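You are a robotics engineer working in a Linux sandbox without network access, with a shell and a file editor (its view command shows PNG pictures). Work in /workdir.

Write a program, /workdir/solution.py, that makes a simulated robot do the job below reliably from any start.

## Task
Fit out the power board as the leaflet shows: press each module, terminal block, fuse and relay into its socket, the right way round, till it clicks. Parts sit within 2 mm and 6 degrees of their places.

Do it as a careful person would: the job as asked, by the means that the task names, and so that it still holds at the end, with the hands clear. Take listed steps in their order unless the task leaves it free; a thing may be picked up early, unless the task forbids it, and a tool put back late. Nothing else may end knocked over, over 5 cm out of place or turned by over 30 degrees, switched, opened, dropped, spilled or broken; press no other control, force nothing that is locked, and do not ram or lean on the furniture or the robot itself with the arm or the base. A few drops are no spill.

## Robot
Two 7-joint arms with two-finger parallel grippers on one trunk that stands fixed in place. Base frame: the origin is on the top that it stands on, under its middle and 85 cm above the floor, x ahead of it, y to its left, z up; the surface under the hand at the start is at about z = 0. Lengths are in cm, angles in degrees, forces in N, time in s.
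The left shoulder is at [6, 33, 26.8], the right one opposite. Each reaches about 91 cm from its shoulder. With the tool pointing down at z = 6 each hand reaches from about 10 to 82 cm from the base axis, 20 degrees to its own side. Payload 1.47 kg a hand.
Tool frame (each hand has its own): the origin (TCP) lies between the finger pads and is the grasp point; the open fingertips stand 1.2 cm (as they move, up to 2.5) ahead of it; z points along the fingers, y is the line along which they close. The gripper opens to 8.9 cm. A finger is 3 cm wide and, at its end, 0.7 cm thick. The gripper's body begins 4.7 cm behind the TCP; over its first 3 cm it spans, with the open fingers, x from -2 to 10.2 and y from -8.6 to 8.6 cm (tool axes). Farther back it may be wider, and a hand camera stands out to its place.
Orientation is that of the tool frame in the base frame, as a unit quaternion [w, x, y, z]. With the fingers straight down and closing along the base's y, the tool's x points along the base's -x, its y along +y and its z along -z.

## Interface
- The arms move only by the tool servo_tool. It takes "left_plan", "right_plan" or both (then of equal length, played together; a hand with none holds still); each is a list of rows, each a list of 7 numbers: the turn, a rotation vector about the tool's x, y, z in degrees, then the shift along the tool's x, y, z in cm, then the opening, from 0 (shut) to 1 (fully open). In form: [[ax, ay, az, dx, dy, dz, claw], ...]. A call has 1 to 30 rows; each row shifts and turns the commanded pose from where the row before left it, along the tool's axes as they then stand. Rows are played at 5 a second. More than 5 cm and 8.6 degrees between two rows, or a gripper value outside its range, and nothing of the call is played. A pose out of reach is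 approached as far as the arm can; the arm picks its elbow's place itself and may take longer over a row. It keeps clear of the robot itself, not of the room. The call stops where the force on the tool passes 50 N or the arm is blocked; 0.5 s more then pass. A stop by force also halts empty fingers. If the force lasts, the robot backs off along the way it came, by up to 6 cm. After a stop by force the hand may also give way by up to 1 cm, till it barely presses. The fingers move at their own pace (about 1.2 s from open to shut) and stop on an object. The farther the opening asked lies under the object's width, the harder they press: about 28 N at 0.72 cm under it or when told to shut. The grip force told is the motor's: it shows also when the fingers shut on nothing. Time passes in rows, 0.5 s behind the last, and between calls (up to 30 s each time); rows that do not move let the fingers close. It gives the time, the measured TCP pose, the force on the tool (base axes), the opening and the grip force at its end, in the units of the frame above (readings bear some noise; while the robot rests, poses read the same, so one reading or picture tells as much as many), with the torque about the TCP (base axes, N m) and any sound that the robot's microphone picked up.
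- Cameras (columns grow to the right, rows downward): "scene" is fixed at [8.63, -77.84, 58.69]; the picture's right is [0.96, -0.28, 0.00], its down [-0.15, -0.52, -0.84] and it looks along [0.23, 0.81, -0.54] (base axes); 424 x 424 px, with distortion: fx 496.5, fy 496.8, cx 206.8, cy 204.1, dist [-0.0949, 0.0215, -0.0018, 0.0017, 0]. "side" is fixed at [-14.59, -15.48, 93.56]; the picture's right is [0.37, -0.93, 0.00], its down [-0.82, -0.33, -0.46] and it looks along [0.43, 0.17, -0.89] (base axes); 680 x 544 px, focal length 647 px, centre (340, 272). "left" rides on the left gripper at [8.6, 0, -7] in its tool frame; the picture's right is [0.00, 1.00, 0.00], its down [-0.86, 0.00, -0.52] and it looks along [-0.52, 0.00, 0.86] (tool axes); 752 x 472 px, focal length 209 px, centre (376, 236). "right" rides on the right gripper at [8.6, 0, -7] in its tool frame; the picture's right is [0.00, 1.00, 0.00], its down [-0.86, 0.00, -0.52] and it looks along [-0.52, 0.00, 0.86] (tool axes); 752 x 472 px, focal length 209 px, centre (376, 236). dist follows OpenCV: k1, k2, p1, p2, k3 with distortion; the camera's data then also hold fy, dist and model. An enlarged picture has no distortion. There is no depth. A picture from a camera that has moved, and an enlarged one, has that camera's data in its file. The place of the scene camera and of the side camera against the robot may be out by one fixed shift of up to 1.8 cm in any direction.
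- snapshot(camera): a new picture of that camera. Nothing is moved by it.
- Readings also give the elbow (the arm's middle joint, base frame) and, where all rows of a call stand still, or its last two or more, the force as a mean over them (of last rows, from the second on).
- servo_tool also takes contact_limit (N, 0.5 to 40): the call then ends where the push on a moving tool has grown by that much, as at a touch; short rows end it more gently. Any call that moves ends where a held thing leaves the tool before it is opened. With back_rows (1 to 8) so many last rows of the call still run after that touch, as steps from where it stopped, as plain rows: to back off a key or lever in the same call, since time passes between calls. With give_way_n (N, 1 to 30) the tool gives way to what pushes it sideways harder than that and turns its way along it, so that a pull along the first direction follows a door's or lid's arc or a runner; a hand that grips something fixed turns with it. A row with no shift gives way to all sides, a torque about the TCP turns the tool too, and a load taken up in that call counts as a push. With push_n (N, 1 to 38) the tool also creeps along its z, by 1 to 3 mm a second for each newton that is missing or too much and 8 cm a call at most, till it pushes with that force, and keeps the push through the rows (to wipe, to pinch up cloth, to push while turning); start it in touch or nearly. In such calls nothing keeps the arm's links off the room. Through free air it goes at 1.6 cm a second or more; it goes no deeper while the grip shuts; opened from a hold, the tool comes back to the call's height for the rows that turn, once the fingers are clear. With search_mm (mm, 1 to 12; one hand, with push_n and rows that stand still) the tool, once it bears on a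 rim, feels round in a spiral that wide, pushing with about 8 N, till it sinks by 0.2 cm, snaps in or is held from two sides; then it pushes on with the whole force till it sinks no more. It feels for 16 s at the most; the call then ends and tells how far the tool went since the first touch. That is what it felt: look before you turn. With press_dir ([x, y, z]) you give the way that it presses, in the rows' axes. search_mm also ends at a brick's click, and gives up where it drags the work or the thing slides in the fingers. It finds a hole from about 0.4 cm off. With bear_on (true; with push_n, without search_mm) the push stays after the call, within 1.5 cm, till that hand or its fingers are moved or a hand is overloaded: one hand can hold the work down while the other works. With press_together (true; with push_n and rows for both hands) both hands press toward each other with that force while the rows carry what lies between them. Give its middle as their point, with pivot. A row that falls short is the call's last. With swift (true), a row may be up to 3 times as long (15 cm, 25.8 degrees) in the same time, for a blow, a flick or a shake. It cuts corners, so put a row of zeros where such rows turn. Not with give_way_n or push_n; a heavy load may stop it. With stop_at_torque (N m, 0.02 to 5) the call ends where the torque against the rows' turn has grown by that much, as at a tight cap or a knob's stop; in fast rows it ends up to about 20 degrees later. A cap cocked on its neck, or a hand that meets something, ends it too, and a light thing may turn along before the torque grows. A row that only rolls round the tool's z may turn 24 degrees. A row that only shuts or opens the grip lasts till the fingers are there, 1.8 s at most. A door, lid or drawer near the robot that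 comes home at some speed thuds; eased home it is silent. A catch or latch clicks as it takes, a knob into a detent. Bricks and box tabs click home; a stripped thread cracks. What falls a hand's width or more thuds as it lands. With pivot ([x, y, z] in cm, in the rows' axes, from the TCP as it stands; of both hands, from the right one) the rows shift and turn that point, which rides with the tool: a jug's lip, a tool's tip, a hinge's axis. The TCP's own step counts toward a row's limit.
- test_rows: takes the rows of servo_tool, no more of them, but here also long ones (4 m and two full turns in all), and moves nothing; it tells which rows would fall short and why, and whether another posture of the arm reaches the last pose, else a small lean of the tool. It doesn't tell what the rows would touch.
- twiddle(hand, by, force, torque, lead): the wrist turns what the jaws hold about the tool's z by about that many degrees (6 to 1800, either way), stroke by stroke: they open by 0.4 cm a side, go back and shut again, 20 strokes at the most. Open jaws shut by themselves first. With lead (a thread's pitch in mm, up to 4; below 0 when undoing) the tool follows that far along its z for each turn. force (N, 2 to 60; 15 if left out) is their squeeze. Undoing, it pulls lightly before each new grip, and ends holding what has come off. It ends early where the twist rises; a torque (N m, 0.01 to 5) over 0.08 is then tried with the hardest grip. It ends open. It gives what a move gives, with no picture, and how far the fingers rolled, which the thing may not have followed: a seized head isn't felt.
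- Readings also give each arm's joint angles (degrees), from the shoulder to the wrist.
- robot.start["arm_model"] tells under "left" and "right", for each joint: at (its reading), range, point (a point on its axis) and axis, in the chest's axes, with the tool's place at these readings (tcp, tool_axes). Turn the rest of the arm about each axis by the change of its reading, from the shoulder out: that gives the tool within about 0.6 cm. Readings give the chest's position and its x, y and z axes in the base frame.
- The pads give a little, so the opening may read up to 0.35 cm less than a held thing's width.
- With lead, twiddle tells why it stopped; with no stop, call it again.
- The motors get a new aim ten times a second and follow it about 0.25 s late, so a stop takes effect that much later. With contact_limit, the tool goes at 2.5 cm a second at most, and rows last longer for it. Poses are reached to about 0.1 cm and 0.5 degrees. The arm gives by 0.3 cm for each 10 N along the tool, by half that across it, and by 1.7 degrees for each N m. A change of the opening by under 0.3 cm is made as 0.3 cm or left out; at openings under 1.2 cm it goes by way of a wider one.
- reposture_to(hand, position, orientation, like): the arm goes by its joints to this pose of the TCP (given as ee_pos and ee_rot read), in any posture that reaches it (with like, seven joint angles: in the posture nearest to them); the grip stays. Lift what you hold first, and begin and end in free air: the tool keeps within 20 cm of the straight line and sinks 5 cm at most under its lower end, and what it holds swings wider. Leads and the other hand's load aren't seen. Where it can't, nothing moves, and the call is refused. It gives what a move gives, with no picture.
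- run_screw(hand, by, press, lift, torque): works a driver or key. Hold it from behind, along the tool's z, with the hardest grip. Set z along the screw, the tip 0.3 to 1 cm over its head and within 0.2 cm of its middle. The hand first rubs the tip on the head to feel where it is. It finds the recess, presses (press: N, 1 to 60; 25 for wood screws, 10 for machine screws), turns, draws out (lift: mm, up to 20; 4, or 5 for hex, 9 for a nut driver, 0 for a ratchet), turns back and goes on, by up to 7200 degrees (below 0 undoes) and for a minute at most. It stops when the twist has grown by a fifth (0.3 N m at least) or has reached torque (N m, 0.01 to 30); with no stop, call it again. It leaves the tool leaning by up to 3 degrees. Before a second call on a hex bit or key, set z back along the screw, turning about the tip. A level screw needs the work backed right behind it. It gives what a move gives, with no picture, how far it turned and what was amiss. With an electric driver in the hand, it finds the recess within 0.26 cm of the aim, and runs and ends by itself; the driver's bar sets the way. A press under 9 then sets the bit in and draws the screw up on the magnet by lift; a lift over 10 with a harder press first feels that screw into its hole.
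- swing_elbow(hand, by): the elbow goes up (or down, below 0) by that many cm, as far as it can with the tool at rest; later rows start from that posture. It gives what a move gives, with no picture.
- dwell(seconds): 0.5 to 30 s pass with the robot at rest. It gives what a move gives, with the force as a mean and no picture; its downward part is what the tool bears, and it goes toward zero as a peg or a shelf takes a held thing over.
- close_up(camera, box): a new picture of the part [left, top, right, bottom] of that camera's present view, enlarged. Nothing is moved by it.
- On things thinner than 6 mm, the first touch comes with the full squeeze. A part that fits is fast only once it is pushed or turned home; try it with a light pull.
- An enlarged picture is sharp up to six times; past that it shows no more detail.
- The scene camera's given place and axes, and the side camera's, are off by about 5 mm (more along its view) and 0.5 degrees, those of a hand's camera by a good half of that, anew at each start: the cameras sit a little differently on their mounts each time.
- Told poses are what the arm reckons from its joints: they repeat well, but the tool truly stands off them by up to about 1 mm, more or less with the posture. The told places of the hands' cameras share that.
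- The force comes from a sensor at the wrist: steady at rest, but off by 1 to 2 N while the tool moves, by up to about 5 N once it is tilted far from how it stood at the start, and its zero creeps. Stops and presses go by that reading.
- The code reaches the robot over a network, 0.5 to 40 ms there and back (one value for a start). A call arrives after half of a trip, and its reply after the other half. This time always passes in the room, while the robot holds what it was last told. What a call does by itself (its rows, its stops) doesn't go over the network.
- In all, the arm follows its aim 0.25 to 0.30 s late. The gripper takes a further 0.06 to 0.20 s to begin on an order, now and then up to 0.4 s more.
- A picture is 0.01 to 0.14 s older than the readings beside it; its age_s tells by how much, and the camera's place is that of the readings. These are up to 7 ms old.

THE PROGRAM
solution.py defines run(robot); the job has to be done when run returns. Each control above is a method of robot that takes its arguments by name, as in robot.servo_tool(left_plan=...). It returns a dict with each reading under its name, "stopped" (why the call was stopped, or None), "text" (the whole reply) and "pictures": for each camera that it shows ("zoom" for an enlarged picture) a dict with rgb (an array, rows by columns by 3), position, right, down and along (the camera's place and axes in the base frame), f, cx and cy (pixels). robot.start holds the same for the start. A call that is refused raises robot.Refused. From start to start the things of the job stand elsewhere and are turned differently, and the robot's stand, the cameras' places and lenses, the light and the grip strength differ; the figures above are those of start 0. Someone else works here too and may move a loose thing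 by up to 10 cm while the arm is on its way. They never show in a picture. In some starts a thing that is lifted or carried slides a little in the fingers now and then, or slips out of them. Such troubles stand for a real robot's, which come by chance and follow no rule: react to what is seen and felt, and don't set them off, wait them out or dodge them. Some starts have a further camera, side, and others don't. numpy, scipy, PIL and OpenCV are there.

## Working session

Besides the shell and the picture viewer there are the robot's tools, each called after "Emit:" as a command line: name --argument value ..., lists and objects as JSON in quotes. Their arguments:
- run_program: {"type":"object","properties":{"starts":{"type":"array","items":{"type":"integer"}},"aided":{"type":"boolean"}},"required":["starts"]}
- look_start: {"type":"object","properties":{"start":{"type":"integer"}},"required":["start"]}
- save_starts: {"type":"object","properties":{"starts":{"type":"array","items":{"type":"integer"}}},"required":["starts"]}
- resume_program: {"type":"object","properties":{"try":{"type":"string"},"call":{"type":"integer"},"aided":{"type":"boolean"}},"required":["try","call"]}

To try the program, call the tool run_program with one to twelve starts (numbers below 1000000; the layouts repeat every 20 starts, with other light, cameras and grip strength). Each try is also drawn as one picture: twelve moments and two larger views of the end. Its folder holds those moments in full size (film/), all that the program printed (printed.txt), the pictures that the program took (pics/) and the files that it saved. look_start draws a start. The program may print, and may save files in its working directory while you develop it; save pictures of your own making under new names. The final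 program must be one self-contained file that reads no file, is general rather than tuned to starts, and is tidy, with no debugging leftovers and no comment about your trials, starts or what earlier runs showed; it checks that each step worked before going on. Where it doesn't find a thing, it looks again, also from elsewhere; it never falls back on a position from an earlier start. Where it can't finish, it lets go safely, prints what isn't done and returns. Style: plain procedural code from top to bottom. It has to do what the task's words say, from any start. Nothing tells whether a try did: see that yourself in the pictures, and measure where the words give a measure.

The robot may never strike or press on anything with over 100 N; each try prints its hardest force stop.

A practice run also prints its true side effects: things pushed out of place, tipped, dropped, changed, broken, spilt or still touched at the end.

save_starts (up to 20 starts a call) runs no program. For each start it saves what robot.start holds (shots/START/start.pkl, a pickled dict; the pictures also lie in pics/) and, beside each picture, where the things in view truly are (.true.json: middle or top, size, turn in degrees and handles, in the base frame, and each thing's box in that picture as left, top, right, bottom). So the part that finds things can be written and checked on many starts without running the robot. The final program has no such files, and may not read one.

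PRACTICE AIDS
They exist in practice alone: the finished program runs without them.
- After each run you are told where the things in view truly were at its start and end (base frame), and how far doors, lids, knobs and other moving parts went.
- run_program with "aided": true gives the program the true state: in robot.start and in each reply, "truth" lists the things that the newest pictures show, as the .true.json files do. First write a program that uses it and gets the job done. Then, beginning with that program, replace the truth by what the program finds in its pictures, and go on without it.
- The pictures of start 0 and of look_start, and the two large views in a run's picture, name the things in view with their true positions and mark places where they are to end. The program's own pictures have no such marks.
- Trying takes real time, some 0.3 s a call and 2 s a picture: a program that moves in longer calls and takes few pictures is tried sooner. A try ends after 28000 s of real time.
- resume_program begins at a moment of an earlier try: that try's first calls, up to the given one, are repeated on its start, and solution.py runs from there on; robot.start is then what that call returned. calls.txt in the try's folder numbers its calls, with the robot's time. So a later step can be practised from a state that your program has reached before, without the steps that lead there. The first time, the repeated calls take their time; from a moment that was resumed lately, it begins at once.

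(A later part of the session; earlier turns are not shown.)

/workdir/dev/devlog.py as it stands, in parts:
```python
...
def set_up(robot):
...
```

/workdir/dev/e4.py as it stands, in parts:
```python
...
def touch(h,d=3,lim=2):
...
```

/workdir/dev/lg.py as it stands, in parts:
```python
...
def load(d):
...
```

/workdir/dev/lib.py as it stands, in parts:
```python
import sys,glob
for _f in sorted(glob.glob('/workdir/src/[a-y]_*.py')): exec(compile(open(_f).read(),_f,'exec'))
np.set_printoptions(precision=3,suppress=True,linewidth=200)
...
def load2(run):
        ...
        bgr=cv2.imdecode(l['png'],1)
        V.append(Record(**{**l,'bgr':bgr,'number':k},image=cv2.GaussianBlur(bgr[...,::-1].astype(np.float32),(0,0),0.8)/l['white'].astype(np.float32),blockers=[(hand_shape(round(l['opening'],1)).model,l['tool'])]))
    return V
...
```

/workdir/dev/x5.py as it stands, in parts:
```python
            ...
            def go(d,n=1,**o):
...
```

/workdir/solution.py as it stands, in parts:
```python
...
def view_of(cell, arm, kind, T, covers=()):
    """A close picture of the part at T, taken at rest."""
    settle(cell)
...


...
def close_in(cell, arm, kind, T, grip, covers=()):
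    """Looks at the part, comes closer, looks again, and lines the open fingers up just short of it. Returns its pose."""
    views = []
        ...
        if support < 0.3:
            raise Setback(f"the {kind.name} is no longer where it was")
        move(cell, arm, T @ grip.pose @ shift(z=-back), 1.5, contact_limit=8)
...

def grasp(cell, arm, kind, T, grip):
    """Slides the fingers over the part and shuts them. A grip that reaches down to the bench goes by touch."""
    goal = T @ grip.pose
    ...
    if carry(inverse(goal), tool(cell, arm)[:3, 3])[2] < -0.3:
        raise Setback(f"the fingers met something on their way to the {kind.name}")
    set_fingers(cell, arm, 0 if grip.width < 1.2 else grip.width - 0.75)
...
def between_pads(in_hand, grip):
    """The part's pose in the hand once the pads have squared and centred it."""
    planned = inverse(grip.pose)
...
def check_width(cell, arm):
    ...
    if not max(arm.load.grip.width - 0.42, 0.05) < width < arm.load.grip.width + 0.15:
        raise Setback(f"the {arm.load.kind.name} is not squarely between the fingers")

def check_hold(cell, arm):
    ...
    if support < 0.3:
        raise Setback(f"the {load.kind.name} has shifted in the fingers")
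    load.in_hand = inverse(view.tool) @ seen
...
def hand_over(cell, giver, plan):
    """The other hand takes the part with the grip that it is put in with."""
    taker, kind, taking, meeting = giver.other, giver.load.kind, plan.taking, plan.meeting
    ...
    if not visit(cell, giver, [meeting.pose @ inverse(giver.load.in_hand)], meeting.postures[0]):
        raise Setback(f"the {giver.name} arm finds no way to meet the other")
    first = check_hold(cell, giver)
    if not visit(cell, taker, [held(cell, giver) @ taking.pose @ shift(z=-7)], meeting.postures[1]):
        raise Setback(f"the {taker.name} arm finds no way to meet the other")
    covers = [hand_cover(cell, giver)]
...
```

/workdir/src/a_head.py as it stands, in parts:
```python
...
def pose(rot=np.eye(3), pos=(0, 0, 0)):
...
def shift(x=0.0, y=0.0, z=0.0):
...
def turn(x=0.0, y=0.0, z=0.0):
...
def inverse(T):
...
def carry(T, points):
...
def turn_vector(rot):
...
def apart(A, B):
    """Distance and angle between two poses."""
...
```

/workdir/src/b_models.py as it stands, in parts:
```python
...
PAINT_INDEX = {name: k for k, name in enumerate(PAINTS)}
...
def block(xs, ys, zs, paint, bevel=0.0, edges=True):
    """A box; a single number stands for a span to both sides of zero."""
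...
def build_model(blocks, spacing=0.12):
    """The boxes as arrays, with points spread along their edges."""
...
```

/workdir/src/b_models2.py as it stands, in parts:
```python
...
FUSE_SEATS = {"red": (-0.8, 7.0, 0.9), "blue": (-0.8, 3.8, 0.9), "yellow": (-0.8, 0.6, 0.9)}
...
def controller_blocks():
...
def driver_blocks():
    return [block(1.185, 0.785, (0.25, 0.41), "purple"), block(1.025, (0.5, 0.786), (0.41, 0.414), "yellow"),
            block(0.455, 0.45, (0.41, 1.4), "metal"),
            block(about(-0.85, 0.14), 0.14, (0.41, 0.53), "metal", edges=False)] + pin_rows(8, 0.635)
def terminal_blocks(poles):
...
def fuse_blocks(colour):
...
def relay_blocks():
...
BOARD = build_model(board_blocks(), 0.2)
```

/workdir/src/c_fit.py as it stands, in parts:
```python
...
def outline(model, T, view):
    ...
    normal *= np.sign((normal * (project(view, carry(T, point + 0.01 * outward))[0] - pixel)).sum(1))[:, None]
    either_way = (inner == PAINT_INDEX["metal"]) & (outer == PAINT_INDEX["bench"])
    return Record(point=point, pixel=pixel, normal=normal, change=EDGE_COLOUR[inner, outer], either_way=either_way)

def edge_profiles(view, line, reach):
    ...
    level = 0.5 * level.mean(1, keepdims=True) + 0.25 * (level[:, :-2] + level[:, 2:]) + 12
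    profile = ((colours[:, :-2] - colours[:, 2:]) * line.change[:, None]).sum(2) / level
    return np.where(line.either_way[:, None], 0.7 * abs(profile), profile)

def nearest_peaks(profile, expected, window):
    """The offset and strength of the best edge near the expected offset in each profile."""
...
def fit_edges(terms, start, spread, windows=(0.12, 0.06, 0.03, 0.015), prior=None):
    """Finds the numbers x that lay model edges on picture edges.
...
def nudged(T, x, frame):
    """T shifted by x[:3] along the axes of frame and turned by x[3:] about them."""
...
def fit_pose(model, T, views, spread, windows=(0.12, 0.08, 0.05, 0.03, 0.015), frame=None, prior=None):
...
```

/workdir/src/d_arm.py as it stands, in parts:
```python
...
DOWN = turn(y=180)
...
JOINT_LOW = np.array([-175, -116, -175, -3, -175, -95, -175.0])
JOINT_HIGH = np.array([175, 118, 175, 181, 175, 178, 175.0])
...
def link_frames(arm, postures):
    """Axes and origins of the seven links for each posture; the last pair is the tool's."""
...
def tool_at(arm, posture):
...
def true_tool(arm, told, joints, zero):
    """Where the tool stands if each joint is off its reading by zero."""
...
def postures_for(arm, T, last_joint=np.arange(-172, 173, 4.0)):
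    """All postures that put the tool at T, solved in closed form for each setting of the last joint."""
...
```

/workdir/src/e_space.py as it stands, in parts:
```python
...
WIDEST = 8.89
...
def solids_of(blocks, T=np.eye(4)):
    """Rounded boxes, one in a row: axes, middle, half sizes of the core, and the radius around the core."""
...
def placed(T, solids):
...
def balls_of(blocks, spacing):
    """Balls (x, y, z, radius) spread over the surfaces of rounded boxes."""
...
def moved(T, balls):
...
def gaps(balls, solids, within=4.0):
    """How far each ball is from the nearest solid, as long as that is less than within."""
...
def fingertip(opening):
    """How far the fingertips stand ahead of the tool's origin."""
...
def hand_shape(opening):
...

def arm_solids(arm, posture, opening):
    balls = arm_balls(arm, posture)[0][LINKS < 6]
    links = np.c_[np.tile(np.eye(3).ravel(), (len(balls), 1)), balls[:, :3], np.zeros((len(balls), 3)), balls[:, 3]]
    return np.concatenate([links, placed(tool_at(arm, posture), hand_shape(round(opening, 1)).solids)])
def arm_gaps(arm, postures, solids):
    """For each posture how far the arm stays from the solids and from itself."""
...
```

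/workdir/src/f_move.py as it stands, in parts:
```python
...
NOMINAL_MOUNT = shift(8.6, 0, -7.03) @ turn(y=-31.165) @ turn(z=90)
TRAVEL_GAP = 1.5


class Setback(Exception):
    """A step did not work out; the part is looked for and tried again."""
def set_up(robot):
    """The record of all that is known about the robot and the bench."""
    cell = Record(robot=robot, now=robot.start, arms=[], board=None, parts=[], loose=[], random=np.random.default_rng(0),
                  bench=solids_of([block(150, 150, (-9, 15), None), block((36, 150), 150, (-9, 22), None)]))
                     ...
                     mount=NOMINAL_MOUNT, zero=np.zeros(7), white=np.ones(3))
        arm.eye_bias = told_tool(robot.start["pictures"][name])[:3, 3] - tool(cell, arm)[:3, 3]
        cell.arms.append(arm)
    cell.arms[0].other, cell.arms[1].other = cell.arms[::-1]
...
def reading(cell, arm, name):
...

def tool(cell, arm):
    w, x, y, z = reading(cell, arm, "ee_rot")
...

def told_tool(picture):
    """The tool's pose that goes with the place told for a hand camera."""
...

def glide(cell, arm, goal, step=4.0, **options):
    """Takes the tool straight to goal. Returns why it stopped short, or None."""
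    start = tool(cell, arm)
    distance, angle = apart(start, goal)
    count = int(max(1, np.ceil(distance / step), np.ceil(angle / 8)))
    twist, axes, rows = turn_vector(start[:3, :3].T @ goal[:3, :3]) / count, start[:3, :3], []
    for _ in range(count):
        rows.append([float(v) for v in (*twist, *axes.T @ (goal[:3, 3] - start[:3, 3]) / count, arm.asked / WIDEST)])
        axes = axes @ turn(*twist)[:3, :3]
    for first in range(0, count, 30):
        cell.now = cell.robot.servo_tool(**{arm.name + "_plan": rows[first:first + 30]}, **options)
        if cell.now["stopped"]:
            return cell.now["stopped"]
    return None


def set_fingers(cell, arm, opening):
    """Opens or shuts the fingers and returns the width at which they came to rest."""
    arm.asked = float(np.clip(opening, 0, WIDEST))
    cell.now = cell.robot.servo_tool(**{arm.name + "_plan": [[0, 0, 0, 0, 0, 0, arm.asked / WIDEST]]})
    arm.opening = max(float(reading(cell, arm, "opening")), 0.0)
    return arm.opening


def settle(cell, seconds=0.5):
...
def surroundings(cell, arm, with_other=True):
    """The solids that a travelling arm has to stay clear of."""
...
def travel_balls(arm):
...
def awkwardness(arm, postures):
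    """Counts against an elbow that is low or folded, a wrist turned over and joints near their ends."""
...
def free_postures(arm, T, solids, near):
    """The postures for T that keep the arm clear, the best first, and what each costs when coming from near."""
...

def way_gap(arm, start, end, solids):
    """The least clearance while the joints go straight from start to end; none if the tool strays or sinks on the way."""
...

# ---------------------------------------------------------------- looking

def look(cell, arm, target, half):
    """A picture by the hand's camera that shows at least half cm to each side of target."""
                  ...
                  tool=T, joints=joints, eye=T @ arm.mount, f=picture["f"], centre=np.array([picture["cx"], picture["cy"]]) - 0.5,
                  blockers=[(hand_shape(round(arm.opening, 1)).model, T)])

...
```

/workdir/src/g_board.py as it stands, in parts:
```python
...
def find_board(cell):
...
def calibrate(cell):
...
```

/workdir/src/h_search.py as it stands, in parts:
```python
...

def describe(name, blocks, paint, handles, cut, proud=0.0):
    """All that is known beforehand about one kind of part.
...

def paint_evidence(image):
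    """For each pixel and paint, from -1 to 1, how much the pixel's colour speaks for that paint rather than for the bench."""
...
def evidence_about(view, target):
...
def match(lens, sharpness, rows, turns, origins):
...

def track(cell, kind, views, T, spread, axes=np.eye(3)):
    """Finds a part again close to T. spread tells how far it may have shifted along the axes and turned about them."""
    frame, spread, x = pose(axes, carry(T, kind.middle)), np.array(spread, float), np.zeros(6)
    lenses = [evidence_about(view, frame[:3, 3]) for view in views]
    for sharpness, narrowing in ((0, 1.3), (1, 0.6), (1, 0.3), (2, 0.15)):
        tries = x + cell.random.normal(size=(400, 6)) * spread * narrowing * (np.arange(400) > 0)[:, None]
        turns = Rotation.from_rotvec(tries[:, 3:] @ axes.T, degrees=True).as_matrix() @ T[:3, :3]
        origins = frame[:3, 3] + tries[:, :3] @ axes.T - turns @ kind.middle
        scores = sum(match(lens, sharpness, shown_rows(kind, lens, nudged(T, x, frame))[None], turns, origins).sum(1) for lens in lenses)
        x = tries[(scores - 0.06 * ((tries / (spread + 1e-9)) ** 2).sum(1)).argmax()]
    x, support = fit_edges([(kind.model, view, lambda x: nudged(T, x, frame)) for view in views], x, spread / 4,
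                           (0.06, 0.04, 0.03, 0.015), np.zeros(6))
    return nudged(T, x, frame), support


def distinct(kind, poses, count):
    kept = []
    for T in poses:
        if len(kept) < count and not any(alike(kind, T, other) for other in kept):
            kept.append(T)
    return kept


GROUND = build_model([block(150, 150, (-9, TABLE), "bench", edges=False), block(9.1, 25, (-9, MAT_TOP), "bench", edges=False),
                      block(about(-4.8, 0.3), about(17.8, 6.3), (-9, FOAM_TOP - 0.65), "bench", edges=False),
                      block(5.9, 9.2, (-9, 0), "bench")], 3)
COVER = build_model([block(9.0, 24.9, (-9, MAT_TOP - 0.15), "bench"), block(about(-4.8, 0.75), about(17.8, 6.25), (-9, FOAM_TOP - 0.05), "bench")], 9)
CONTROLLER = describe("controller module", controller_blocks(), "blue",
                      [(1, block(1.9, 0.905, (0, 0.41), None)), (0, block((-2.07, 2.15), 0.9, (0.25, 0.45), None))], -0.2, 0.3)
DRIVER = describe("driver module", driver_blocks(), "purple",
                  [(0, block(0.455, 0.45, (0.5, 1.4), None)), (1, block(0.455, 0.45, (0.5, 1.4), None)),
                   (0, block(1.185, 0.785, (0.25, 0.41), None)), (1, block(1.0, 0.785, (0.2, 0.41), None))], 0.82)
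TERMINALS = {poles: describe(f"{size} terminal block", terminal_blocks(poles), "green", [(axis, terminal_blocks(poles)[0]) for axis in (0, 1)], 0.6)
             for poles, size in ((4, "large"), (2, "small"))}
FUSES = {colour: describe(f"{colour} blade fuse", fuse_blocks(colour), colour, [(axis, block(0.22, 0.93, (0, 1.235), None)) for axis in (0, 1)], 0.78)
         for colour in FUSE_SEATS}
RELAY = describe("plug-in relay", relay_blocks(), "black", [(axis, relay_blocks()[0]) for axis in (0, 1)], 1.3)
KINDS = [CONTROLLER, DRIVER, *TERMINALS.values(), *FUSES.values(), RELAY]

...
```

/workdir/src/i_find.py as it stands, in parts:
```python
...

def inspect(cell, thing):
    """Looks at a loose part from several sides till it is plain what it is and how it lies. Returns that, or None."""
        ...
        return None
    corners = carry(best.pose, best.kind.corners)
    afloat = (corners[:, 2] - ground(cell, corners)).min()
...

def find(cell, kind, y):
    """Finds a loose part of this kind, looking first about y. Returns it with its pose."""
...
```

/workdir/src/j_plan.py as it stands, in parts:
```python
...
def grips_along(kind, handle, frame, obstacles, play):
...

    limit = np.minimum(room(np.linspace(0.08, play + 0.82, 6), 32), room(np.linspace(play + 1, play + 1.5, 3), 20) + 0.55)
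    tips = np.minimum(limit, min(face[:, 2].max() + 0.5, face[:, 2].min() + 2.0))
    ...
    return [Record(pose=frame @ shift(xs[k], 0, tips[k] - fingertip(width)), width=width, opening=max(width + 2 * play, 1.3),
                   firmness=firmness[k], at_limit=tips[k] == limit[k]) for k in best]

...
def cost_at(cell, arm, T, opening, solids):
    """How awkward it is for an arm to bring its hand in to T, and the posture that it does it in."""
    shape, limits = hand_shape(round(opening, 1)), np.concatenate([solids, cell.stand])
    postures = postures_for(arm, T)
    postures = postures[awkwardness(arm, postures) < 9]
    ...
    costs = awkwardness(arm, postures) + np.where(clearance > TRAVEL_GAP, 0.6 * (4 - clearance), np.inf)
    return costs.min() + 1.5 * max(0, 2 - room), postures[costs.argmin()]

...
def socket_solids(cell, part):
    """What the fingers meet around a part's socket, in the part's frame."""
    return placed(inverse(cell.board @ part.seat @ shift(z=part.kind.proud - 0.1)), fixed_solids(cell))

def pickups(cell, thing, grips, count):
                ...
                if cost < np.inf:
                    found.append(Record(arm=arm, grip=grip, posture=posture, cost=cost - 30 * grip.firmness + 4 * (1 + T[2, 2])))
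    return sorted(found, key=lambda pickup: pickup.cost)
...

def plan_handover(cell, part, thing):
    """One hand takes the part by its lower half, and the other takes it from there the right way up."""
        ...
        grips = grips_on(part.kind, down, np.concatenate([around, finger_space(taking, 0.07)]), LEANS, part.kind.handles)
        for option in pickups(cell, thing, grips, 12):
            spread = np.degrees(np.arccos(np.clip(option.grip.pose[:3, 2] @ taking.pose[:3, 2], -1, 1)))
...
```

View /tmp/m.png

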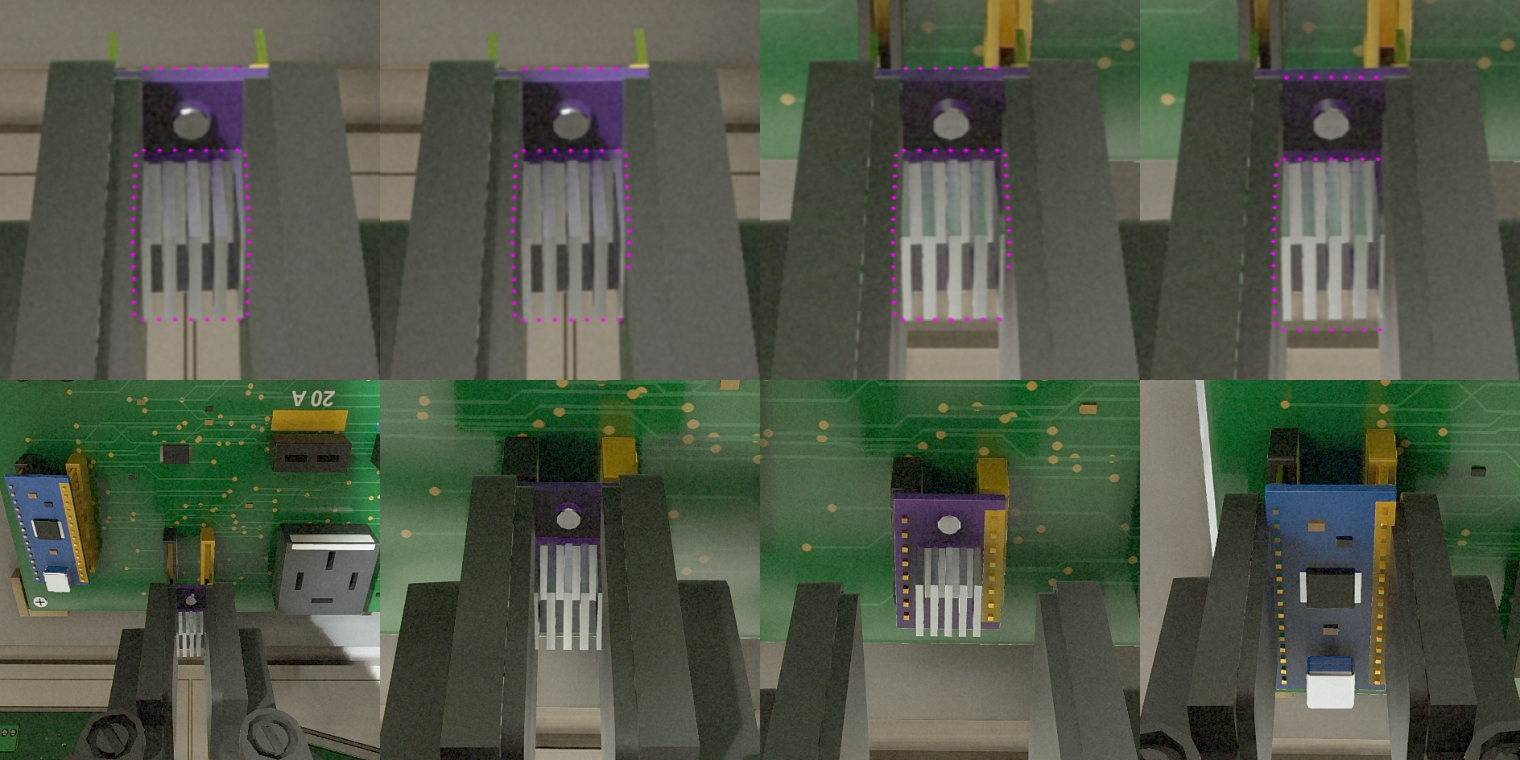

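```bash
cd /workdir/dev; python3 - <<'E'
from lib import *
import pickle
cell=set_up(Record(start=pickle.load(open('/workdir/shots/8/start.pkl','rb'))))
R,L=cell.arms
for q in ([20,-43,-42,126,-27,90,0],[10,-45,-42,131,-28,88,0],[5,-40,-40,130,-25,85,0],[0,-40,-35,132,-22,85,0]):
    q=np.array(q,float)
    for a in (R,L): T=tool_at(a,q); print(q,T[:3,3],T[:3,0],T[:3,2],link_frames(a,q)[1][2][0],awkwardness(a,q[None]))
for k in KINDS:
    eq=np.unique(ConvexHull(k.corners).equations.round(5),axis=0); d=-(eq[:,:3]@k.body+eq[:,3]); foot=k.body+eq[:,:3]*d[:,None]
    st=(foot@eq[:,:3].T+eq[:,3]).max(1)<1e-3; print(k.name,len(eq),eq[st,:3].round(2).tolist())
E
```

```text
[ 20. -43. -42. 126. -27.  90.   0.] [ 30.798 -54.702  32.308] [ 0.975 -0.221 -0.02 ] [-0.019  0.007 -1.   ] [ -8.895 -42.14   50.909] [0.]
[ 20. -43. -42. 126. -27.  90.   0.] [30.798 54.742 32.308] [ 0.975  0.221 -0.02 ] [-0.019 -0.007 -1.   ] [-8.895 42.18  50.909] [0.]
[ 10. -45. -42. 131. -28.  88.   0.] [ 26.515 -57.325  29.896] [ 0.937 -0.349 -0.032] [-0.029  0.016 -0.999] [-11.077 -39.558  50.297] [0.131]
[ 10. -45. -42. 131. -28.  88.   0.] [26.515 57.365 29.896] [ 0.937  0.349 -0.032] [-0.029 -0.016 -0.999] [-11.077  39.598  50.297] [0.131]
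[  5. -40. -40. 130. -25.  85.   0.] [ 27.092 -58.253  30.032] [ 0.908 -0.417 -0.028] [-0.029  0.005 -1.   ] [ -9.399 -37.715  51.85 ] [0.]
[  5. -40. -40. 130. -25.  85.   0.] [27.092 58.293 30.032] [ 0.908  0.417 -0.028] [-0.029 -0.005 -1.   ] [-9.399 37.755 51.85 ] [0.]
[  0. -40. -35. 132. -22.  85.   0.] [ 26.776 -56.537  30.102] [ 0.903 -0.429 -0.034] [-0.032  0.012 -0.999] [ -9.539 -35.991  52.029] [0.]
[  0. -40. -35. 132. -22.  85.   0.] [26.776 56.577 30.102] [ 0.903  0.429 -0.034] [-0.032 -0.012 -0.999] [-9.539 36.031 52.029] [0.]
controller module 28 [[-1.0, -0.0, -0.0], [-0.96, -0.0, -0.29], [-0.11, -0.0, 0.99], [-0.0, -1.0, -0.0], [0.0, 0.0, -1.0], [-0.0, 1.0, -0.07], [0.0, 1.0, -0.01], [0.0, 1.0, 0.0], [0.95, 0.0, -0.32]]
driver module 25 [[-1.0, 0.0, 0.0], [-0.96, 0.0, -0.3], [-0.8, -0.0, 0.59], [0.0, -1.0, 0.0], [-0.0, -1.0, -0.1], [0.0, -0.95, 0.32], [-0.0, -0.0, -1.0], [-0.0, -0.0, 1.0], [-0.0, 0.95, 0.32], [0.0, 1.0, -0.1], [-0.0, 1.0, -0.01], [-0.0, 1.0, -0.0], [0.8, -0.0, 0.59], [0.96, 0.0, -0.3], [1.0, -0.0, 0.0]]
large terminal block 22 [[-1.0, 0.0, 0.0], [0.0, -1.0, 0.0], [-0.0, -0.0, -1.0], [0.0, 1.0, -0.0], [0.01, -0.0, 1.0], [1.0, -0.0, 0.0]]
small terminal block 22 [[-1.0, 0.0, 0.0], [0.0, -1.0, 0.0], [-0.0, -0.0, -1.0], [0.0, 1.0, -0.0], [0.01, -0.0, 1.0], [1.0, -0.0, 0.0]]
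red blade fuse 22 [[-1.0, 0.0, -0.05], [-0.0, -1.0, -0.03], [-0.0, -0.0, -1.0], [-0.0, -0.0, 1.0], [0.0, 1.0, -0.03], [1.0, -0.0, -0.05]]
blue blade fuse 22 [[-1.0, 0.0, -0.05], [-0.0, -1.0, -0.03], [-0.0, -0.0, -1.0], [-0.0, -0.0, 1.0], [0.0, 1.0, -0.03], [1.0, -0.0, -0.05]]
yellow blade fuse 22 [[-1.0, 0.0, -0.05], [-0.0, -1.0, -0.03], [-0.0, -0.0, -1.0], [-0.0, -0.0, 1.0], [0.0, 1.0, -0.03], [1.0, -0.0, -0.05]]
plug-in relay 25 [[-1.0, -0.0, 0.0], [-1.0, -0.0, 0.0], [-0.51, -0.51, -0.7], [-0.51, 0.51, -0.7], [-0.0, -1.0, -0.0], [-0.0, -0.0, -1.0], [-0.0, 0.0, 1.0], [0.0, 1.0, -0.0], [0.0, -0.0, 1.0], [0.52, -0.48, -0.7], [0.52, 0.48, -0.7], [1.0, -0.0, -0.0]]
```

```bash
cd /workdir && python3 - <<'E'
def sub(p,a,b,cnt=1):
    s=open(p).read(); assert a in s,(p,a); open(p,'w').write(s.replace(a,b))
def between(p,a,b,new):
    s=open(p).read(); i=s.index(a); j=s.index(b,i) if b else len(s); open(p,'w').write(s[:i]+new+s[j:])
sub('src/b_models2.py','block(0.455, 0.45, (0.41, 1.4), "metal")','block(0.455, 0.45, (0.5, 1.4), "metal")')

# ---- c_fit: luminance edges for things held aloft
sub('src/c_fit.py','''    either_way = (inner == PAINT_INDEX["metal"]) & (outer == PAINT_INDEX["bench"])
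''','''    either_way = ((inner == PAINT_INDEX["metal"]) | view.shadowless) & (outer == PAINT_INDEX["bench"])
''')
between('src/c_fit.py','    profile = ((colours[:, :-2]','def nearest_peaks','''    change = (colours[:, :-2] - colours[:, 2:]) / level[..., None]
    profile = (change * line.change[:, None]).sum(2)
    return np.where(line.either_way[:, None], np.maximum(profile, 0.9 * abs(change.mean(2))), profile)


''')

# ---- e_space
sub('src/e_space.py','''def arm_solids(arm, posture, opening):
    balls''','''def arm_solids(arm, posture, opening):
    """An arm as an obstacle for the other one, with the berth that the robot itself wants between them."""
    balls''')
sub('src/e_space.py','np.zeros((len(balls), 3)), balls[:, 3]]','np.zeros((len(balls), 3)), balls[:, 3] + 2]')

# ---- f_move
p='src/f_move.py'
sub(p,'TRAVEL_GAP = 1.5\n','REST = np.array([10, -42, -42, 129, -27, 87, 0.0])\nTRAVEL_GAP = 1.5\n')
sub(p,'parts=[], loose=[], random','parts=parts_list(), loose=[], failed=[], random')
sub(p,'''        arm.eye_bias = told_tool(robot.start["pictures"][name])[:3, 3] - tool(cell, arm)[:3, 3]
''','''        arm.aim, arm.at_rest = reckoned(cell, arm), arm_solids(arm, REST, WIDEST)
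        arm.eye_bias = told_tool(robot.start["pictures"][name])[:3, 3] - arm.aim[:3, 3]
''')
between(p,'def tool(cell','def told_tool','''def reckoned(cell, arm):
    """The tool's pose as the arm reckons it."""
    w, x, y, z = reading(cell, arm, "ee_rot")
    return pose(Rotation.from_quat([x, y, z, w]).as_matrix(), reading(cell, arm, "ee_pos"))


def tool(cell, arm):
    return true_tool(arm, reckoned(cell, arm), reading(cell, arm, "joint angles"), arm.zero)


def aim(cell, arm):
    """Where the tool was last sent."""
    return tool(cell, arm) @ inverse(reckoned(cell, arm)) @ arm.aim


''')
between(p,'def glide(','def set_fingers','''def glide(cell, arm, goal, step=4.0, **options):
    """Takes the tool straight to goal. Returns why it stopped short, or None."""
    start, goal = arm.aim, reckoned(cell, arm) @ inverse(tool(cell, arm)) @ goal
    way, twist = goal[:3, 3] - start[:3, 3], turn_vector(start[:3, :3].T @ goal[:3, :3])
    count = int(np.clip(np.ceil(max(np.linalg.norm(way) / step, np.linalg.norm(twist) / 8)), 1, 30))
    rows = [[*twist / count, *way / count @ (start @ turn(*twist * k / count))[:3, :3], arm.asked / WIDEST] for k in range(count)]
    cell.now = cell.robot.servo_tool(**{arm.name + "_plan": np.array(rows).tolist()}, **options)
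    stopped = cell.now["stopped"] or ("out of reach" if "out of reach" in cell.now["text"] else None)
    arm.aim = reckoned(cell, arm) if stopped else goal
    if stopped and "on the row's line" in stopped:
        share = np.clip((arm.aim[:3, 3] - start[:3, 3]) @ way / (way @ way + 1e-9), 0, 1)
        arm.aim = shift(*way * share) @ start @ turn(*twist * share)
    if apart(arm.aim, reckoned(cell, arm))[0] > 0.3 and np.linalg.norm(reading(cell, arm, "wrist_force")) < 3:
        arm.aim = reckoned(cell, arm)
    return stopped


def move(cell, arm, goal, step=4.0, **options):
    stopped = glide(cell, arm, goal, step, **options)
    if stopped:
        raise Setback(f"the {arm.name} hand did not get where it was sent: {stopped}")


''')
between(p,'def way_gap(','# ---------------------------------------------------------------- looking','''def way_gap(arm, start, end, solids, ceiling=np.inf):
    """The least clearance while the joints go straight from start to end; none if the tool rises over the ceiling."""
    postures = np.linspace(start, end, int(abs(end - start).sum() / 12) + 3)
    axes, origins = link_frames(arm, postures)
    if origins[6][:, 2].max() > ceiling:
        return -1.0
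    balls = travel_balls(arm)
    centres = origins[6][:, None] + balls[:, :3] @ axes[6].transpose(0, 2, 1)
    swept = np.concatenate([centres, np.broadcast_to(balls[:, 3:], centres.shape[:2] + (1,))], -1)
    return min(gaps(swept, solids).min(), arm_gaps(arm, postures, solids).min())


def find_route(cell, arm, start, end, solids):
    """Postures that lead from start to end through free air, or None. A held part is kept low."""
    needed = min(TRAVEL_GAP, way_gap(arm, start, start, solids), way_gap(arm, end, end, solids)) - 0.3
    first, last = tool_at(arm, start)[:3, 3], tool_at(arm, end)[:3, 3]
    ceiling = max(first[2], last[2]) + (5 if arm.load else 25)
    if way_gap(arm, start, end, solids, ceiling) > needed:
        return [end]
    branches = [[start]], [[end]]
    for attempt in range(400):
        share, scatter = cell.random.uniform(0.1, 0.9), min(3 + attempt / 4, 35)
        via = np.clip(start + share * (end - start) + cell.random.normal(0, scatter, 7), JOINT_LOW + 8, JOINT_HIGH - 8)
        place = first + share * (last - first) + cell.random.normal([0, 0, 2], 2 + scatter / 4)
        on_the_line = postures_for(arm, pose(tool_at(arm, via)[:3, :3], place))
        if attempt % 4 < 3 and len(on_the_line):
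            via = on_the_line[abs(on_the_line - via).sum(1).argmin()]
        if way_gap(arm, via, via, solids) < 2.5:
            continue
        links = []
        for grown in branches:
            nearest = grown[:1] + sorted(grown[1:], key=lambda branch: abs(branch[-1] - via).sum())[:2]
            links.append(next((branch for branch in nearest if way_gap(arm, branch[-1], via, solids, ceiling + attempt / 8) > needed), None))
        if all(links):
            return links[0][1:] + [via] + links[1][::-1]
        for grown, link in zip(branches, links):
            if link:
                grown.append(link + [via])
    return None


def legs(arm, start, end):
    """Postures along the straight way of the joints, so close together that the robot has no cause to choose another."""
    postures = np.linspace(start, end, 13)
    path = link_frames(arm, postures)[1][6]
    strays = np.linalg.norm(path - np.linspace(path[0], path[-1], 13), axis=1).max() > 12
    if strays or path[:, 2].min() < path[[0, -1], 2].min() - 3 or abs(end - start).max() > 150:
        return legs(arm, start, postures[6]) + legs(arm, postures[6], end)
    return [end]


def travel(cell, arm, posture, solids):
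    """Takes the arm to a posture through free air. Returns whether it got there."""
    route = find_route(cell, arm, reading(cell, arm, "joint angles"), posture, solids)
    for via in route or ():
        for leg in legs(arm, reading(cell, arm, "joint angles"), via):
            T = tool_at(arm, leg)
            x, y, z, w = Rotation.from_matrix(T[:3, :3]).as_quat().tolist()
            try:
                cell.now = cell.robot.reposture_to(hand=arm.name, position=T[:3, 3].tolist(), orientation=[w, x, y, z], like=leg.tolist())
            except cell.robot.Refused:
                return False
            arm.aim = reckoned(cell, arm) if cell.now["stopped"] else T
            if cell.now["stopped"]:
                raise Setback(f"the {arm.name} arm was stopped on its way: {cell.now['stopped']}")
    return route is not None


def visit(cell, arm, poses, near=None, worst=40.0):
    """Travels to the handiest of the poses, in a posture no more awkward than worst. Returns whether it got there."""
    solids, options, tried = surroundings(cell, arm), [], []
    for T in poses:
        if gaps(moved(T, travel_balls(arm)), solids).min() > 0.3:
            postures, costs = free_postures(arm, T, solids, reading(cell, arm, "joint angles") if near is None else near)
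            options += [(cost, q) for cost, q, awkward in zip(costs, postures, awkwardness(arm, postures)) if awkward < worst]
    for _, posture in sorted(options, key=lambda option: option[0]):
        if len(tried) < 5 and all(abs(posture - earlier).max() > 25 for earlier in tried):
            tried.append(posture)
            if travel(cell, arm, posture - arm.zero, solids):
                return True
    return False


def parked(cell, arm):
    return abs(reading(cell, arm, "joint angles") - REST).max() < 4


def park(cell, arm):
    """Takes a hand out of the way, up and to its own side."""
    if not parked(cell, arm) and not any(travel(cell, arm, REST, surroundings(cell, arm)) for _ in range(3)):
        raise Setback(f"the {arm.name} arm finds no way to its resting place")


''')
sub(p,'blockers=[(hand_shape(round(arm.opening, 1)).model, T)])','blockers=[(hand_shape(round(arm.opening, 1)).model, T)], shadowless=False)')

# ---- h_search
p='src/h_search.py'
between(p,'def describe(','def paint_evidence','''def describe(name, blocks, paint, handles, cut, top, overlap=0.0):
    """All that is known beforehand about one kind of part.

    handles are the boxes by which it can be gripped, each with the axis that the fingers close along. When it passes from
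    hand to hand, the second hand gets what is above the height cut. top is the height at which it is pressed from above.
    overlap is how far the fingertips can reach down beside its socket.
    """
    model = build_model(blocks)
    low, high = model.low.min(0), model.high.max(0)
    corners = np.array([[(b.low, b.high)[side][axis] for axis, side in enumerate(sides)]
                        for b in blocks for sides in itertools.product((0, 1), repeat=3)])
    hull, middle, body = ConvexHull(corners), (low + high) / 2, (model.low[0] + model.high[0]) / 2
    normals, offsets = hull.equations[:, :3], hull.equations[:, 3]
    feet = body - normals * (normals @ body + offsets)[:, None]
    return Record(name=name, blocks=blocks, model=model, solids=solids_of(blocks), paint=paint, middle=middle, body=body, pins=-low[2],
                  corners=corners[hull.vertices], radius=np.linalg.norm(corners - middle, axis=1).max(), templates=None,
                  rests_on=normals[(feet @ normals.T + offsets).max(1) < 1e-3], handles=handles, cut=cut, top=top, overlap=overlap,
                  either_way="fuse" in name)


''')
between(p,'def track(','def distinct','''def track(cell, kind, views, T, spread, axes=np.eye(3)):
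    """Finds a part again close to T, and tells how well the last view shows it there.

    spread is how far the part may have shifted along the axes and turned about them. It counts as having stayed unless
    another pose is clearly better.
    """
    frame, spread, x = pose(axes, carry(T, kind.middle)), np.array(spread, float), np.zeros(6)
    lenses = [evidence_about(view, frame[:3, 3]) for view in views]
    for sharpness, narrowing in ((0, 1.3), (0, 0.7), (1, 0.5), (1, 0.25), (2, 0.12), (2, 0.06)):
        tries = x + cell.random.normal(size=(500, 6)) * spread * narrowing * (np.arange(500) > 0)[:, None]
        turns = Rotation.from_rotvec(tries[:, 3:] @ axes.T, degrees=True).as_matrix() @ T[:3, :3]
        origins = frame[:3, 3] + tries[:, :3] @ axes.T - turns @ kind.middle
        scores = sum(match(lens, sharpness, shown_rows(kind, lens, nudged(T, x, frame))[None], turns, origins).sum(1) for lens in lenses)
        x = tries[(scores - 0.06 * ((tries / (spread + 1e-9)) ** 2).sum(1)).argmax()]
    fits = []
    for start in (np.zeros(6), x):
        terms = [(kind.model, view, lambda x: nudged(T, x, frame)) for view in views]
        found = nudged(T, fit_edges(terms, start, np.minimum(spread, [0.03] * 3 + [1] * 3), (0.06, 0.04, 0.03, 0.015))[0], frame)
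        scores = np.array([exact_score(kind, lens, found) for lens in lenses])
        fits.append((scores[:, 0].sum(), found, scores[-1, 1] / max(scores[-1, 2], 2)))
    stayed, shifted = fits
    return (shifted if shifted[0] > stayed[0] + 0.3 + 0.12 * abs(stayed[0]) else stayed)[1:]


''')
between(p,'CONTROLLER = describe','KINDS =','''CONTROLLER = describe("controller module", controller_blocks(), "blue",
                      [(1, block(1.9, 0.905, (0, 0.41), None)), (0, block((-2.07, 2.15), 0.9, (0.25, 0.45), None))], -0.1, 0.525, 0.18)
DRIVER = describe("driver module", driver_blocks(), "purple",
                  [(0, block(0.455, 0.45, (0.5, 1.4), None)), (1, block(0.455, 0.45, (0.5, 1.4), None)),
                   (0, block(1.185, 0.785, (0.25, 0.41), None)), (1, block(1.0, 0.785, (0.2, 0.41), None))], 0.82, 1.4)
TERMINALS = {poles: describe(f"{size} terminal block", terminal_blocks(poles), "green",
                             [(axis, terminal_blocks(poles)[0]) for axis in (0, 1)], 0.6, 1.21) for poles, size in ((4, "large"), (2, "small"))}
FUSES = {colour: describe(f"{colour} blade fuse", fuse_blocks(colour), colour,
                          [(0, block(0.25, 0.93, (0, 1.235), None)), (1, block(0.22, 0.93, (0, 1.235), None))], 0.78, 1.235) for colour in FUSE_SEATS}
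RELAY = describe("plug-in relay", relay_blocks(), "black", [(axis, relay_blocks()[0]) for axis in (0, 1)], 1.3, 2.49)
''')

# ---- i_find
p='src/i_find.py'
between(p,'    corners = carry(best.pose, best.kind.corners)','def find(','''    best.pose, best.score = at_rest(cell, best.kind, best.pose), best.score / len(views)
    cell.loose.append(best)
    return best


''')
sub(p,'def inspect(cell','''def at_rest(cell, kind, T):
    """The pose with the small errors taken out that would have the part tilt on level ground, or float over it."""
    faces = kind.rests_on @ T[:3, :3].T
    tilt = np.degrees(np.cross(faces[faces[:, 2].argmin()], [0, 0, -1]))
    middle = shift(*carry(T, kind.middle))
    for guess in ([middle @ turn(*tilt) @ inverse(middle) @ T] if faces[:, 2].min() < -0.997 else []) + [T]:
        corners = carry(guess, kind.corners)
        afloat = corners[:, 2] - ground(cell, corners)
        if abs(afloat.min()) < 0.2 and (guess is T or (afloat < afloat.min() + 0.02).sum() > 2):
            return shift(z=-afloat.min()) @ guess
    return T


def inspect(cell''')

# ---- j_plan
p='src/j_plan.py'
sub(p,'room(np.linspace(0.08, play + 0.82, 6), 32)','room(np.linspace(0.05, play + 0.82, 6), 32)')
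sub(p,'shift(z=part.kind.proud - 0.1))','shift(z=part.kind.overlap - 0.1))')
sub(p,'np.concatenate([solids, cell.stand])\n    postures','np.concatenate([solids, cell.stand, arm.other.at_rest])\n    postures')
sub(p,'''    return costs.min() + 1.5 * max(0, 2 - room), postures[costs.argmin()]''','''    failures = sum(who is arm and np.all(np.less(apart(T, where), (3, 20))) for who, where in cell.failed)
    return costs.min() + 1.5 * max(0, 2 - room) + 6 * failures, postures[costs.argmin()]''')
sub(p,'''                   firmness=firmness[k], at_limit=tips[k] == limit[k]) for k in best]''','''                   firmness=firmness[k]) for k in best]''')
sub(p,'''found.append(Record(arm=arm, grip=grip, posture=posture, cost=cost - 30 * grip.firmness + 4 * (1 + T[2, 2])))''',
'''cost += 4 * (1 + T[2, 2]) - 30 * grip.firmness
                    found.append(Record(arm=arm, grip=grip, posture=posture, cost=cost, taking=None))''')
sub(p,'def plan_handover(cell, part, thing):','def plan_handover(cell, part, thing, least_firmness):')
sub(p,'for option in pickups(cell, thing, grips, 12):','for option in pickups(cell, thing, [grip for grip in grips if grip.firmness > least_firmness], 12):')
open(p,'a').write('''

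def free_spots(cell, thing, near):
    """Level places on the bench with room for the fingers all round, those close to near first."""
    solids = np.concatenate([solids_around(cell, thing), cell.stand])
    disc = np.array([(x, y, 0.3, 0) for x in np.linspace(-3.6, 3.6, 9) for y in np.linspace(-3.6, 3.6, 9) if np.hypot(x, y) < 3.7])
    places = carry(cell.board, [(x, y, 0) for x in np.arange(-14, 5.0) for y in np.arange(-34, 35.0) if abs(y) > 11])
    places[:, 2] = ground(cell, places)
    spots = []
    for place in places[places[:, 0] > 17]:
        ring = disc + [*place, 0]
        if gaps(ring, solids).min() > 0.25 and np.ptp(ground(cell, ring[:, :3])) < 0.05:
            headroom = gaps(np.array([[*place + [0, 0, 14], 0]]), solids, 11)[0]
            spots.append((np.linalg.norm(place[:2] - near[:2]) - 2.5 * headroom, place))
    return [place for _, place in sorted(spots, key=lambda spot: spot[0])]


def plan_any_grip(cell, thing):
    """A way to lift a part that lies awkwardly, so that it can be put down in the open."""
    kind = thing.kind
    handles = kind.handles + [(2, block(0.15, 0.73, (-kind.pins, kind.top), None))] * kind.either_way
    grips = grips_on(kind, -thing.pose[2, :3], placed(inverse(thing.pose), solids_around(cell, thing)), LEANS, handles)
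    return next(iter(pickups(cell, thing, [grip for grip in grips if grip.firmness > 0.2], 12)), None)


def plan_push(cell, thing):
    """A stroke of the shut fingertips that pushes a part that cannot be gripped toward the open."""
    solids, strokes = np.concatenate([solids_around(cell, thing), cell.stand]), []
    body, tips = moved(thing.pose, balls_of(thing.kind.blocks, 0.35)), hand_shape(0.0).tips
    low, high, middle = body[:, 2].min(), body[:, 2].max(), middle_of(thing)
    for bearing in range(0, 360, 20):
        course = shift(*middle[:2]) @ turn(z=bearing)
        along, across, height = carry(inverse(course), body[:, :3]).T
        slid = [body + [*course[:2, 0] * length, 0.1, 0] for length in (0.4, 1.0, 1.6, 2.2)]
        if gaps(np.array(slid), solids).min() < min(gaps(body + [0, 0, 0.1, 0], solids).min(), 0) - 0.02:
            continue
        ring = np.array([(*(course @ shift(2.2) @ turn(z=a) @ shift(r))[:2, 3], low + 0.3, 0) for a in range(0, 360, 30) for r in (1.5, 2.5)])
        openness = (gaps(ring, solids) > 0).mean()
        for (yaw, half_length, half_width), side, z in itertools.product(((90, 0.72, 1.6), (0, 1.6, 0.72)), (0, 0.6, -0.6, 1.5, -1.5),
                                                                         np.linspace(low + 0.1, high - 0.15, 5)):
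            met = (abs(across - side) < half_width - 0.3) & (height > z + 0.1)
            if met.any():
                start = course @ shift(along[met].min() - half_length - 0.4, side, z + fingertip(0)) @ turn(z=yaw) @ DOWN
                path = [moved(shift(*course[:3, 0] * length) @ start, tips) for length in (0, 0.9, 1.8, 2.6)]
                if gaps(np.array(path), solids).min() > 0.05 and gaps(path[0], placed(thing.pose, thing.kind.solids)).min() > 0.15:
                    strokes.append((3 * openness + min(height[met].max() - z, 0.6) - 0.3 * abs(side), start, course[:3, 0] * 2.6))
    options = []
    for worth, start, way in sorted(strokes, key=lambda stroke: -stroke[0])[:20]:
        for arm, T in itertools.product(cell.arms, (start, start @ turn(z=180))):
            cost, posture = cost_at(cell, arm, T, 0, solids)
            cost += cost_at(cell, arm, shift(*way) @ T, 0, solids)[0]
            options.append(Record(arm=arm, start=T, way=way, posture=posture, cost=cost - 10 * worth))
    return min((option for option in options if option.cost < np.inf), key=lambda option: option.cost, default=None)
''')
E
cat > src/k_handle.py <<'E'


# ---------------------------------------------------------------- picking up, putting down and passing from hand to hand

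def held(cell, arm):
    return tool(cell, arm) @ arm.load.in_hand


def view_of(cell, arm, kind, T, covers=(), shadowless=False):
    """A close picture of the part at T, taken at rest."""
    settle(cell)
    view = bench_view(cell, arm, carry(T, kind.middle), kind.radius + 1.0)
    view.blockers += covers
    view.shadowless = shadowless
    return view


def close_in(cell, arm, kind, T, grip, covers=()):
    """Looks at the part, comes closer, looks again, and lines the open fingers up just short of it. Returns its pose."""
    views = []
    short = fingertip(grip.width) - carry(inverse(grip.pose), kind.corners)[:, 2].min() + 0.5
    for last in (False, True):
        views.append(view_of(cell, arm, kind, T, covers, bool(covers)))
        T, merit = track(cell, kind, views, T, (0.2, 0.2, 0.2, 0, 0, 0))
        if merit < 0.15:
            raise Setback(f"the {kind.name} is no longer where it was")
        move(cell, arm, T @ grip.pose @ shift(z=-short - 0.4 * (not last)), 1.5, contact_limit=6)
    return T


def grasp(cell, arm, kind, T, grip):
    """Slides the fingers over the part and shuts them. A grip that reaches down to the bench goes by touch."""
    goal = T @ grip.pose
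    tips = carry(goal, [(x, y * grip.opening / 2, fingertip(grip.width)) for x in (-1.6, 1.6) for y in (-1, 1)])
    by_touch = (tips[:, 2] - ground(cell, tips)).min() < 0.08
    stopped = glide(cell, arm, goal @ shift(z=-0.25 * by_touch), 0.3, contact_limit=3)
    if by_touch and not stopped:
        glide(cell, arm, goal @ shift(z=0.2), 0.05, contact_limit=2)
    if carry(inverse(goal), tool(cell, arm)[:3, 3])[2] < -0.3:
        raise Setback(f"the fingers met something on their way to the {kind.name}")
    set_fingers(cell, arm, grip.width - 0.75 if grip.width > 1.2 and grip.firmness < 0.6 else 0)
    arm.load = Record(kind=kind, grip=grip, in_hand=between_pads(inverse(tool(cell, arm)) @ T, grip))
    check_width(cell, arm)


def between_pads(in_hand, grip):
    """The part's pose in the hand once the pads have squared and centred it."""
    off = in_hand @ grip.pose
    return shift(off[0, 3], 0, off[2, 3]) @ turn(y=turn_vector(off[:3, :3])[1]) @ inverse(grip.pose)


def check_width(cell, arm):
    if not abs(reading(cell, arm, "opening") - arm.load.grip.width) < 0.25:
        raise Setback(f"the {arm.load.kind.name} is not squarely between the fingers")


def check_hold(cell, arm):
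    """Looks how the part sits in the hand, in case it has slid."""
    check_width(cell, arm)
    load = arm.load
    view = view_of(cell, arm, load.kind, held(cell, arm), shadowless=True)
    seen, merit = track(cell, load.kind, [view], view.tool @ load.in_hand, (0.2, 0.03, 0.3, 0.4, 6, 0.4), view.tool[:3, :3])
    if merit < 0.15:
        raise Setback(f"the {load.kind.name} has shifted in the fingers")
    load.in_hand = inverse(view.tool) @ seen
    return view


def approach(cell, arm, T, opening, posture):
    """Brings the hand onto its line of approach to T. A place that it sets out for again and again gets less favoured."""
    park(cell, arm.other)
    set_fingers(cell, arm, opening)
    cell.failed.append((arm, T))
    if not visit(cell, arm, [backed_off(T)], posture):
        raise Setback(f"the {arm.name} arm finds no way to the part")


def pick_up(cell, thing, pickup):
    arm, grip = pickup.arm, pickup.grip
    approach(cell, arm, thing.pose @ grip.pose, grip.opening, pickup.posture)
    cell.loose = [other for other in cell.loose if other is not thing]
    grasp(cell, arm, thing.kind, close_in(cell, arm, thing.kind, thing.pose, grip), grip)
    lifted = shift(z=1.2) @ aim(cell, arm)
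    move(cell, arm, lifted, 0.6)
    move(cell, arm, shift(z=-1.2) @ backed_off(lifted), 2.5)
    check_hold(cell, arm)


def open_and_leave(cell, arm, opening, distance):
    set_fingers(cell, arm, opening)
    arm.load = None
    move(cell, arm, aim(cell, arm) @ shift(z=-distance), 1.0, contact_limit=10)


def put_down(cell, arm):
    """Sets what the hand holds down in the open. Returns about how it lies then."""
    load, T = arm.load, tool(cell, arm)
    axes = pose(T[:3, :3]) if T[2, 2] < -0.7 else DOWN
    park(cell, arm.other)
    for place in free_spots(cell, None, T[:3, 3])[:30:5]:
        poses = []
        for yaw in range(0, 360, 30):
            lying = turn(z=yaw) @ axes @ load.in_hand
            lowest = min(carry(lying, load.kind.corners)[:, 2].min(), moved(turn(z=yaw) @ axes, hand_shape(round(arm.opening, 1)).tips)[:, 2].min())
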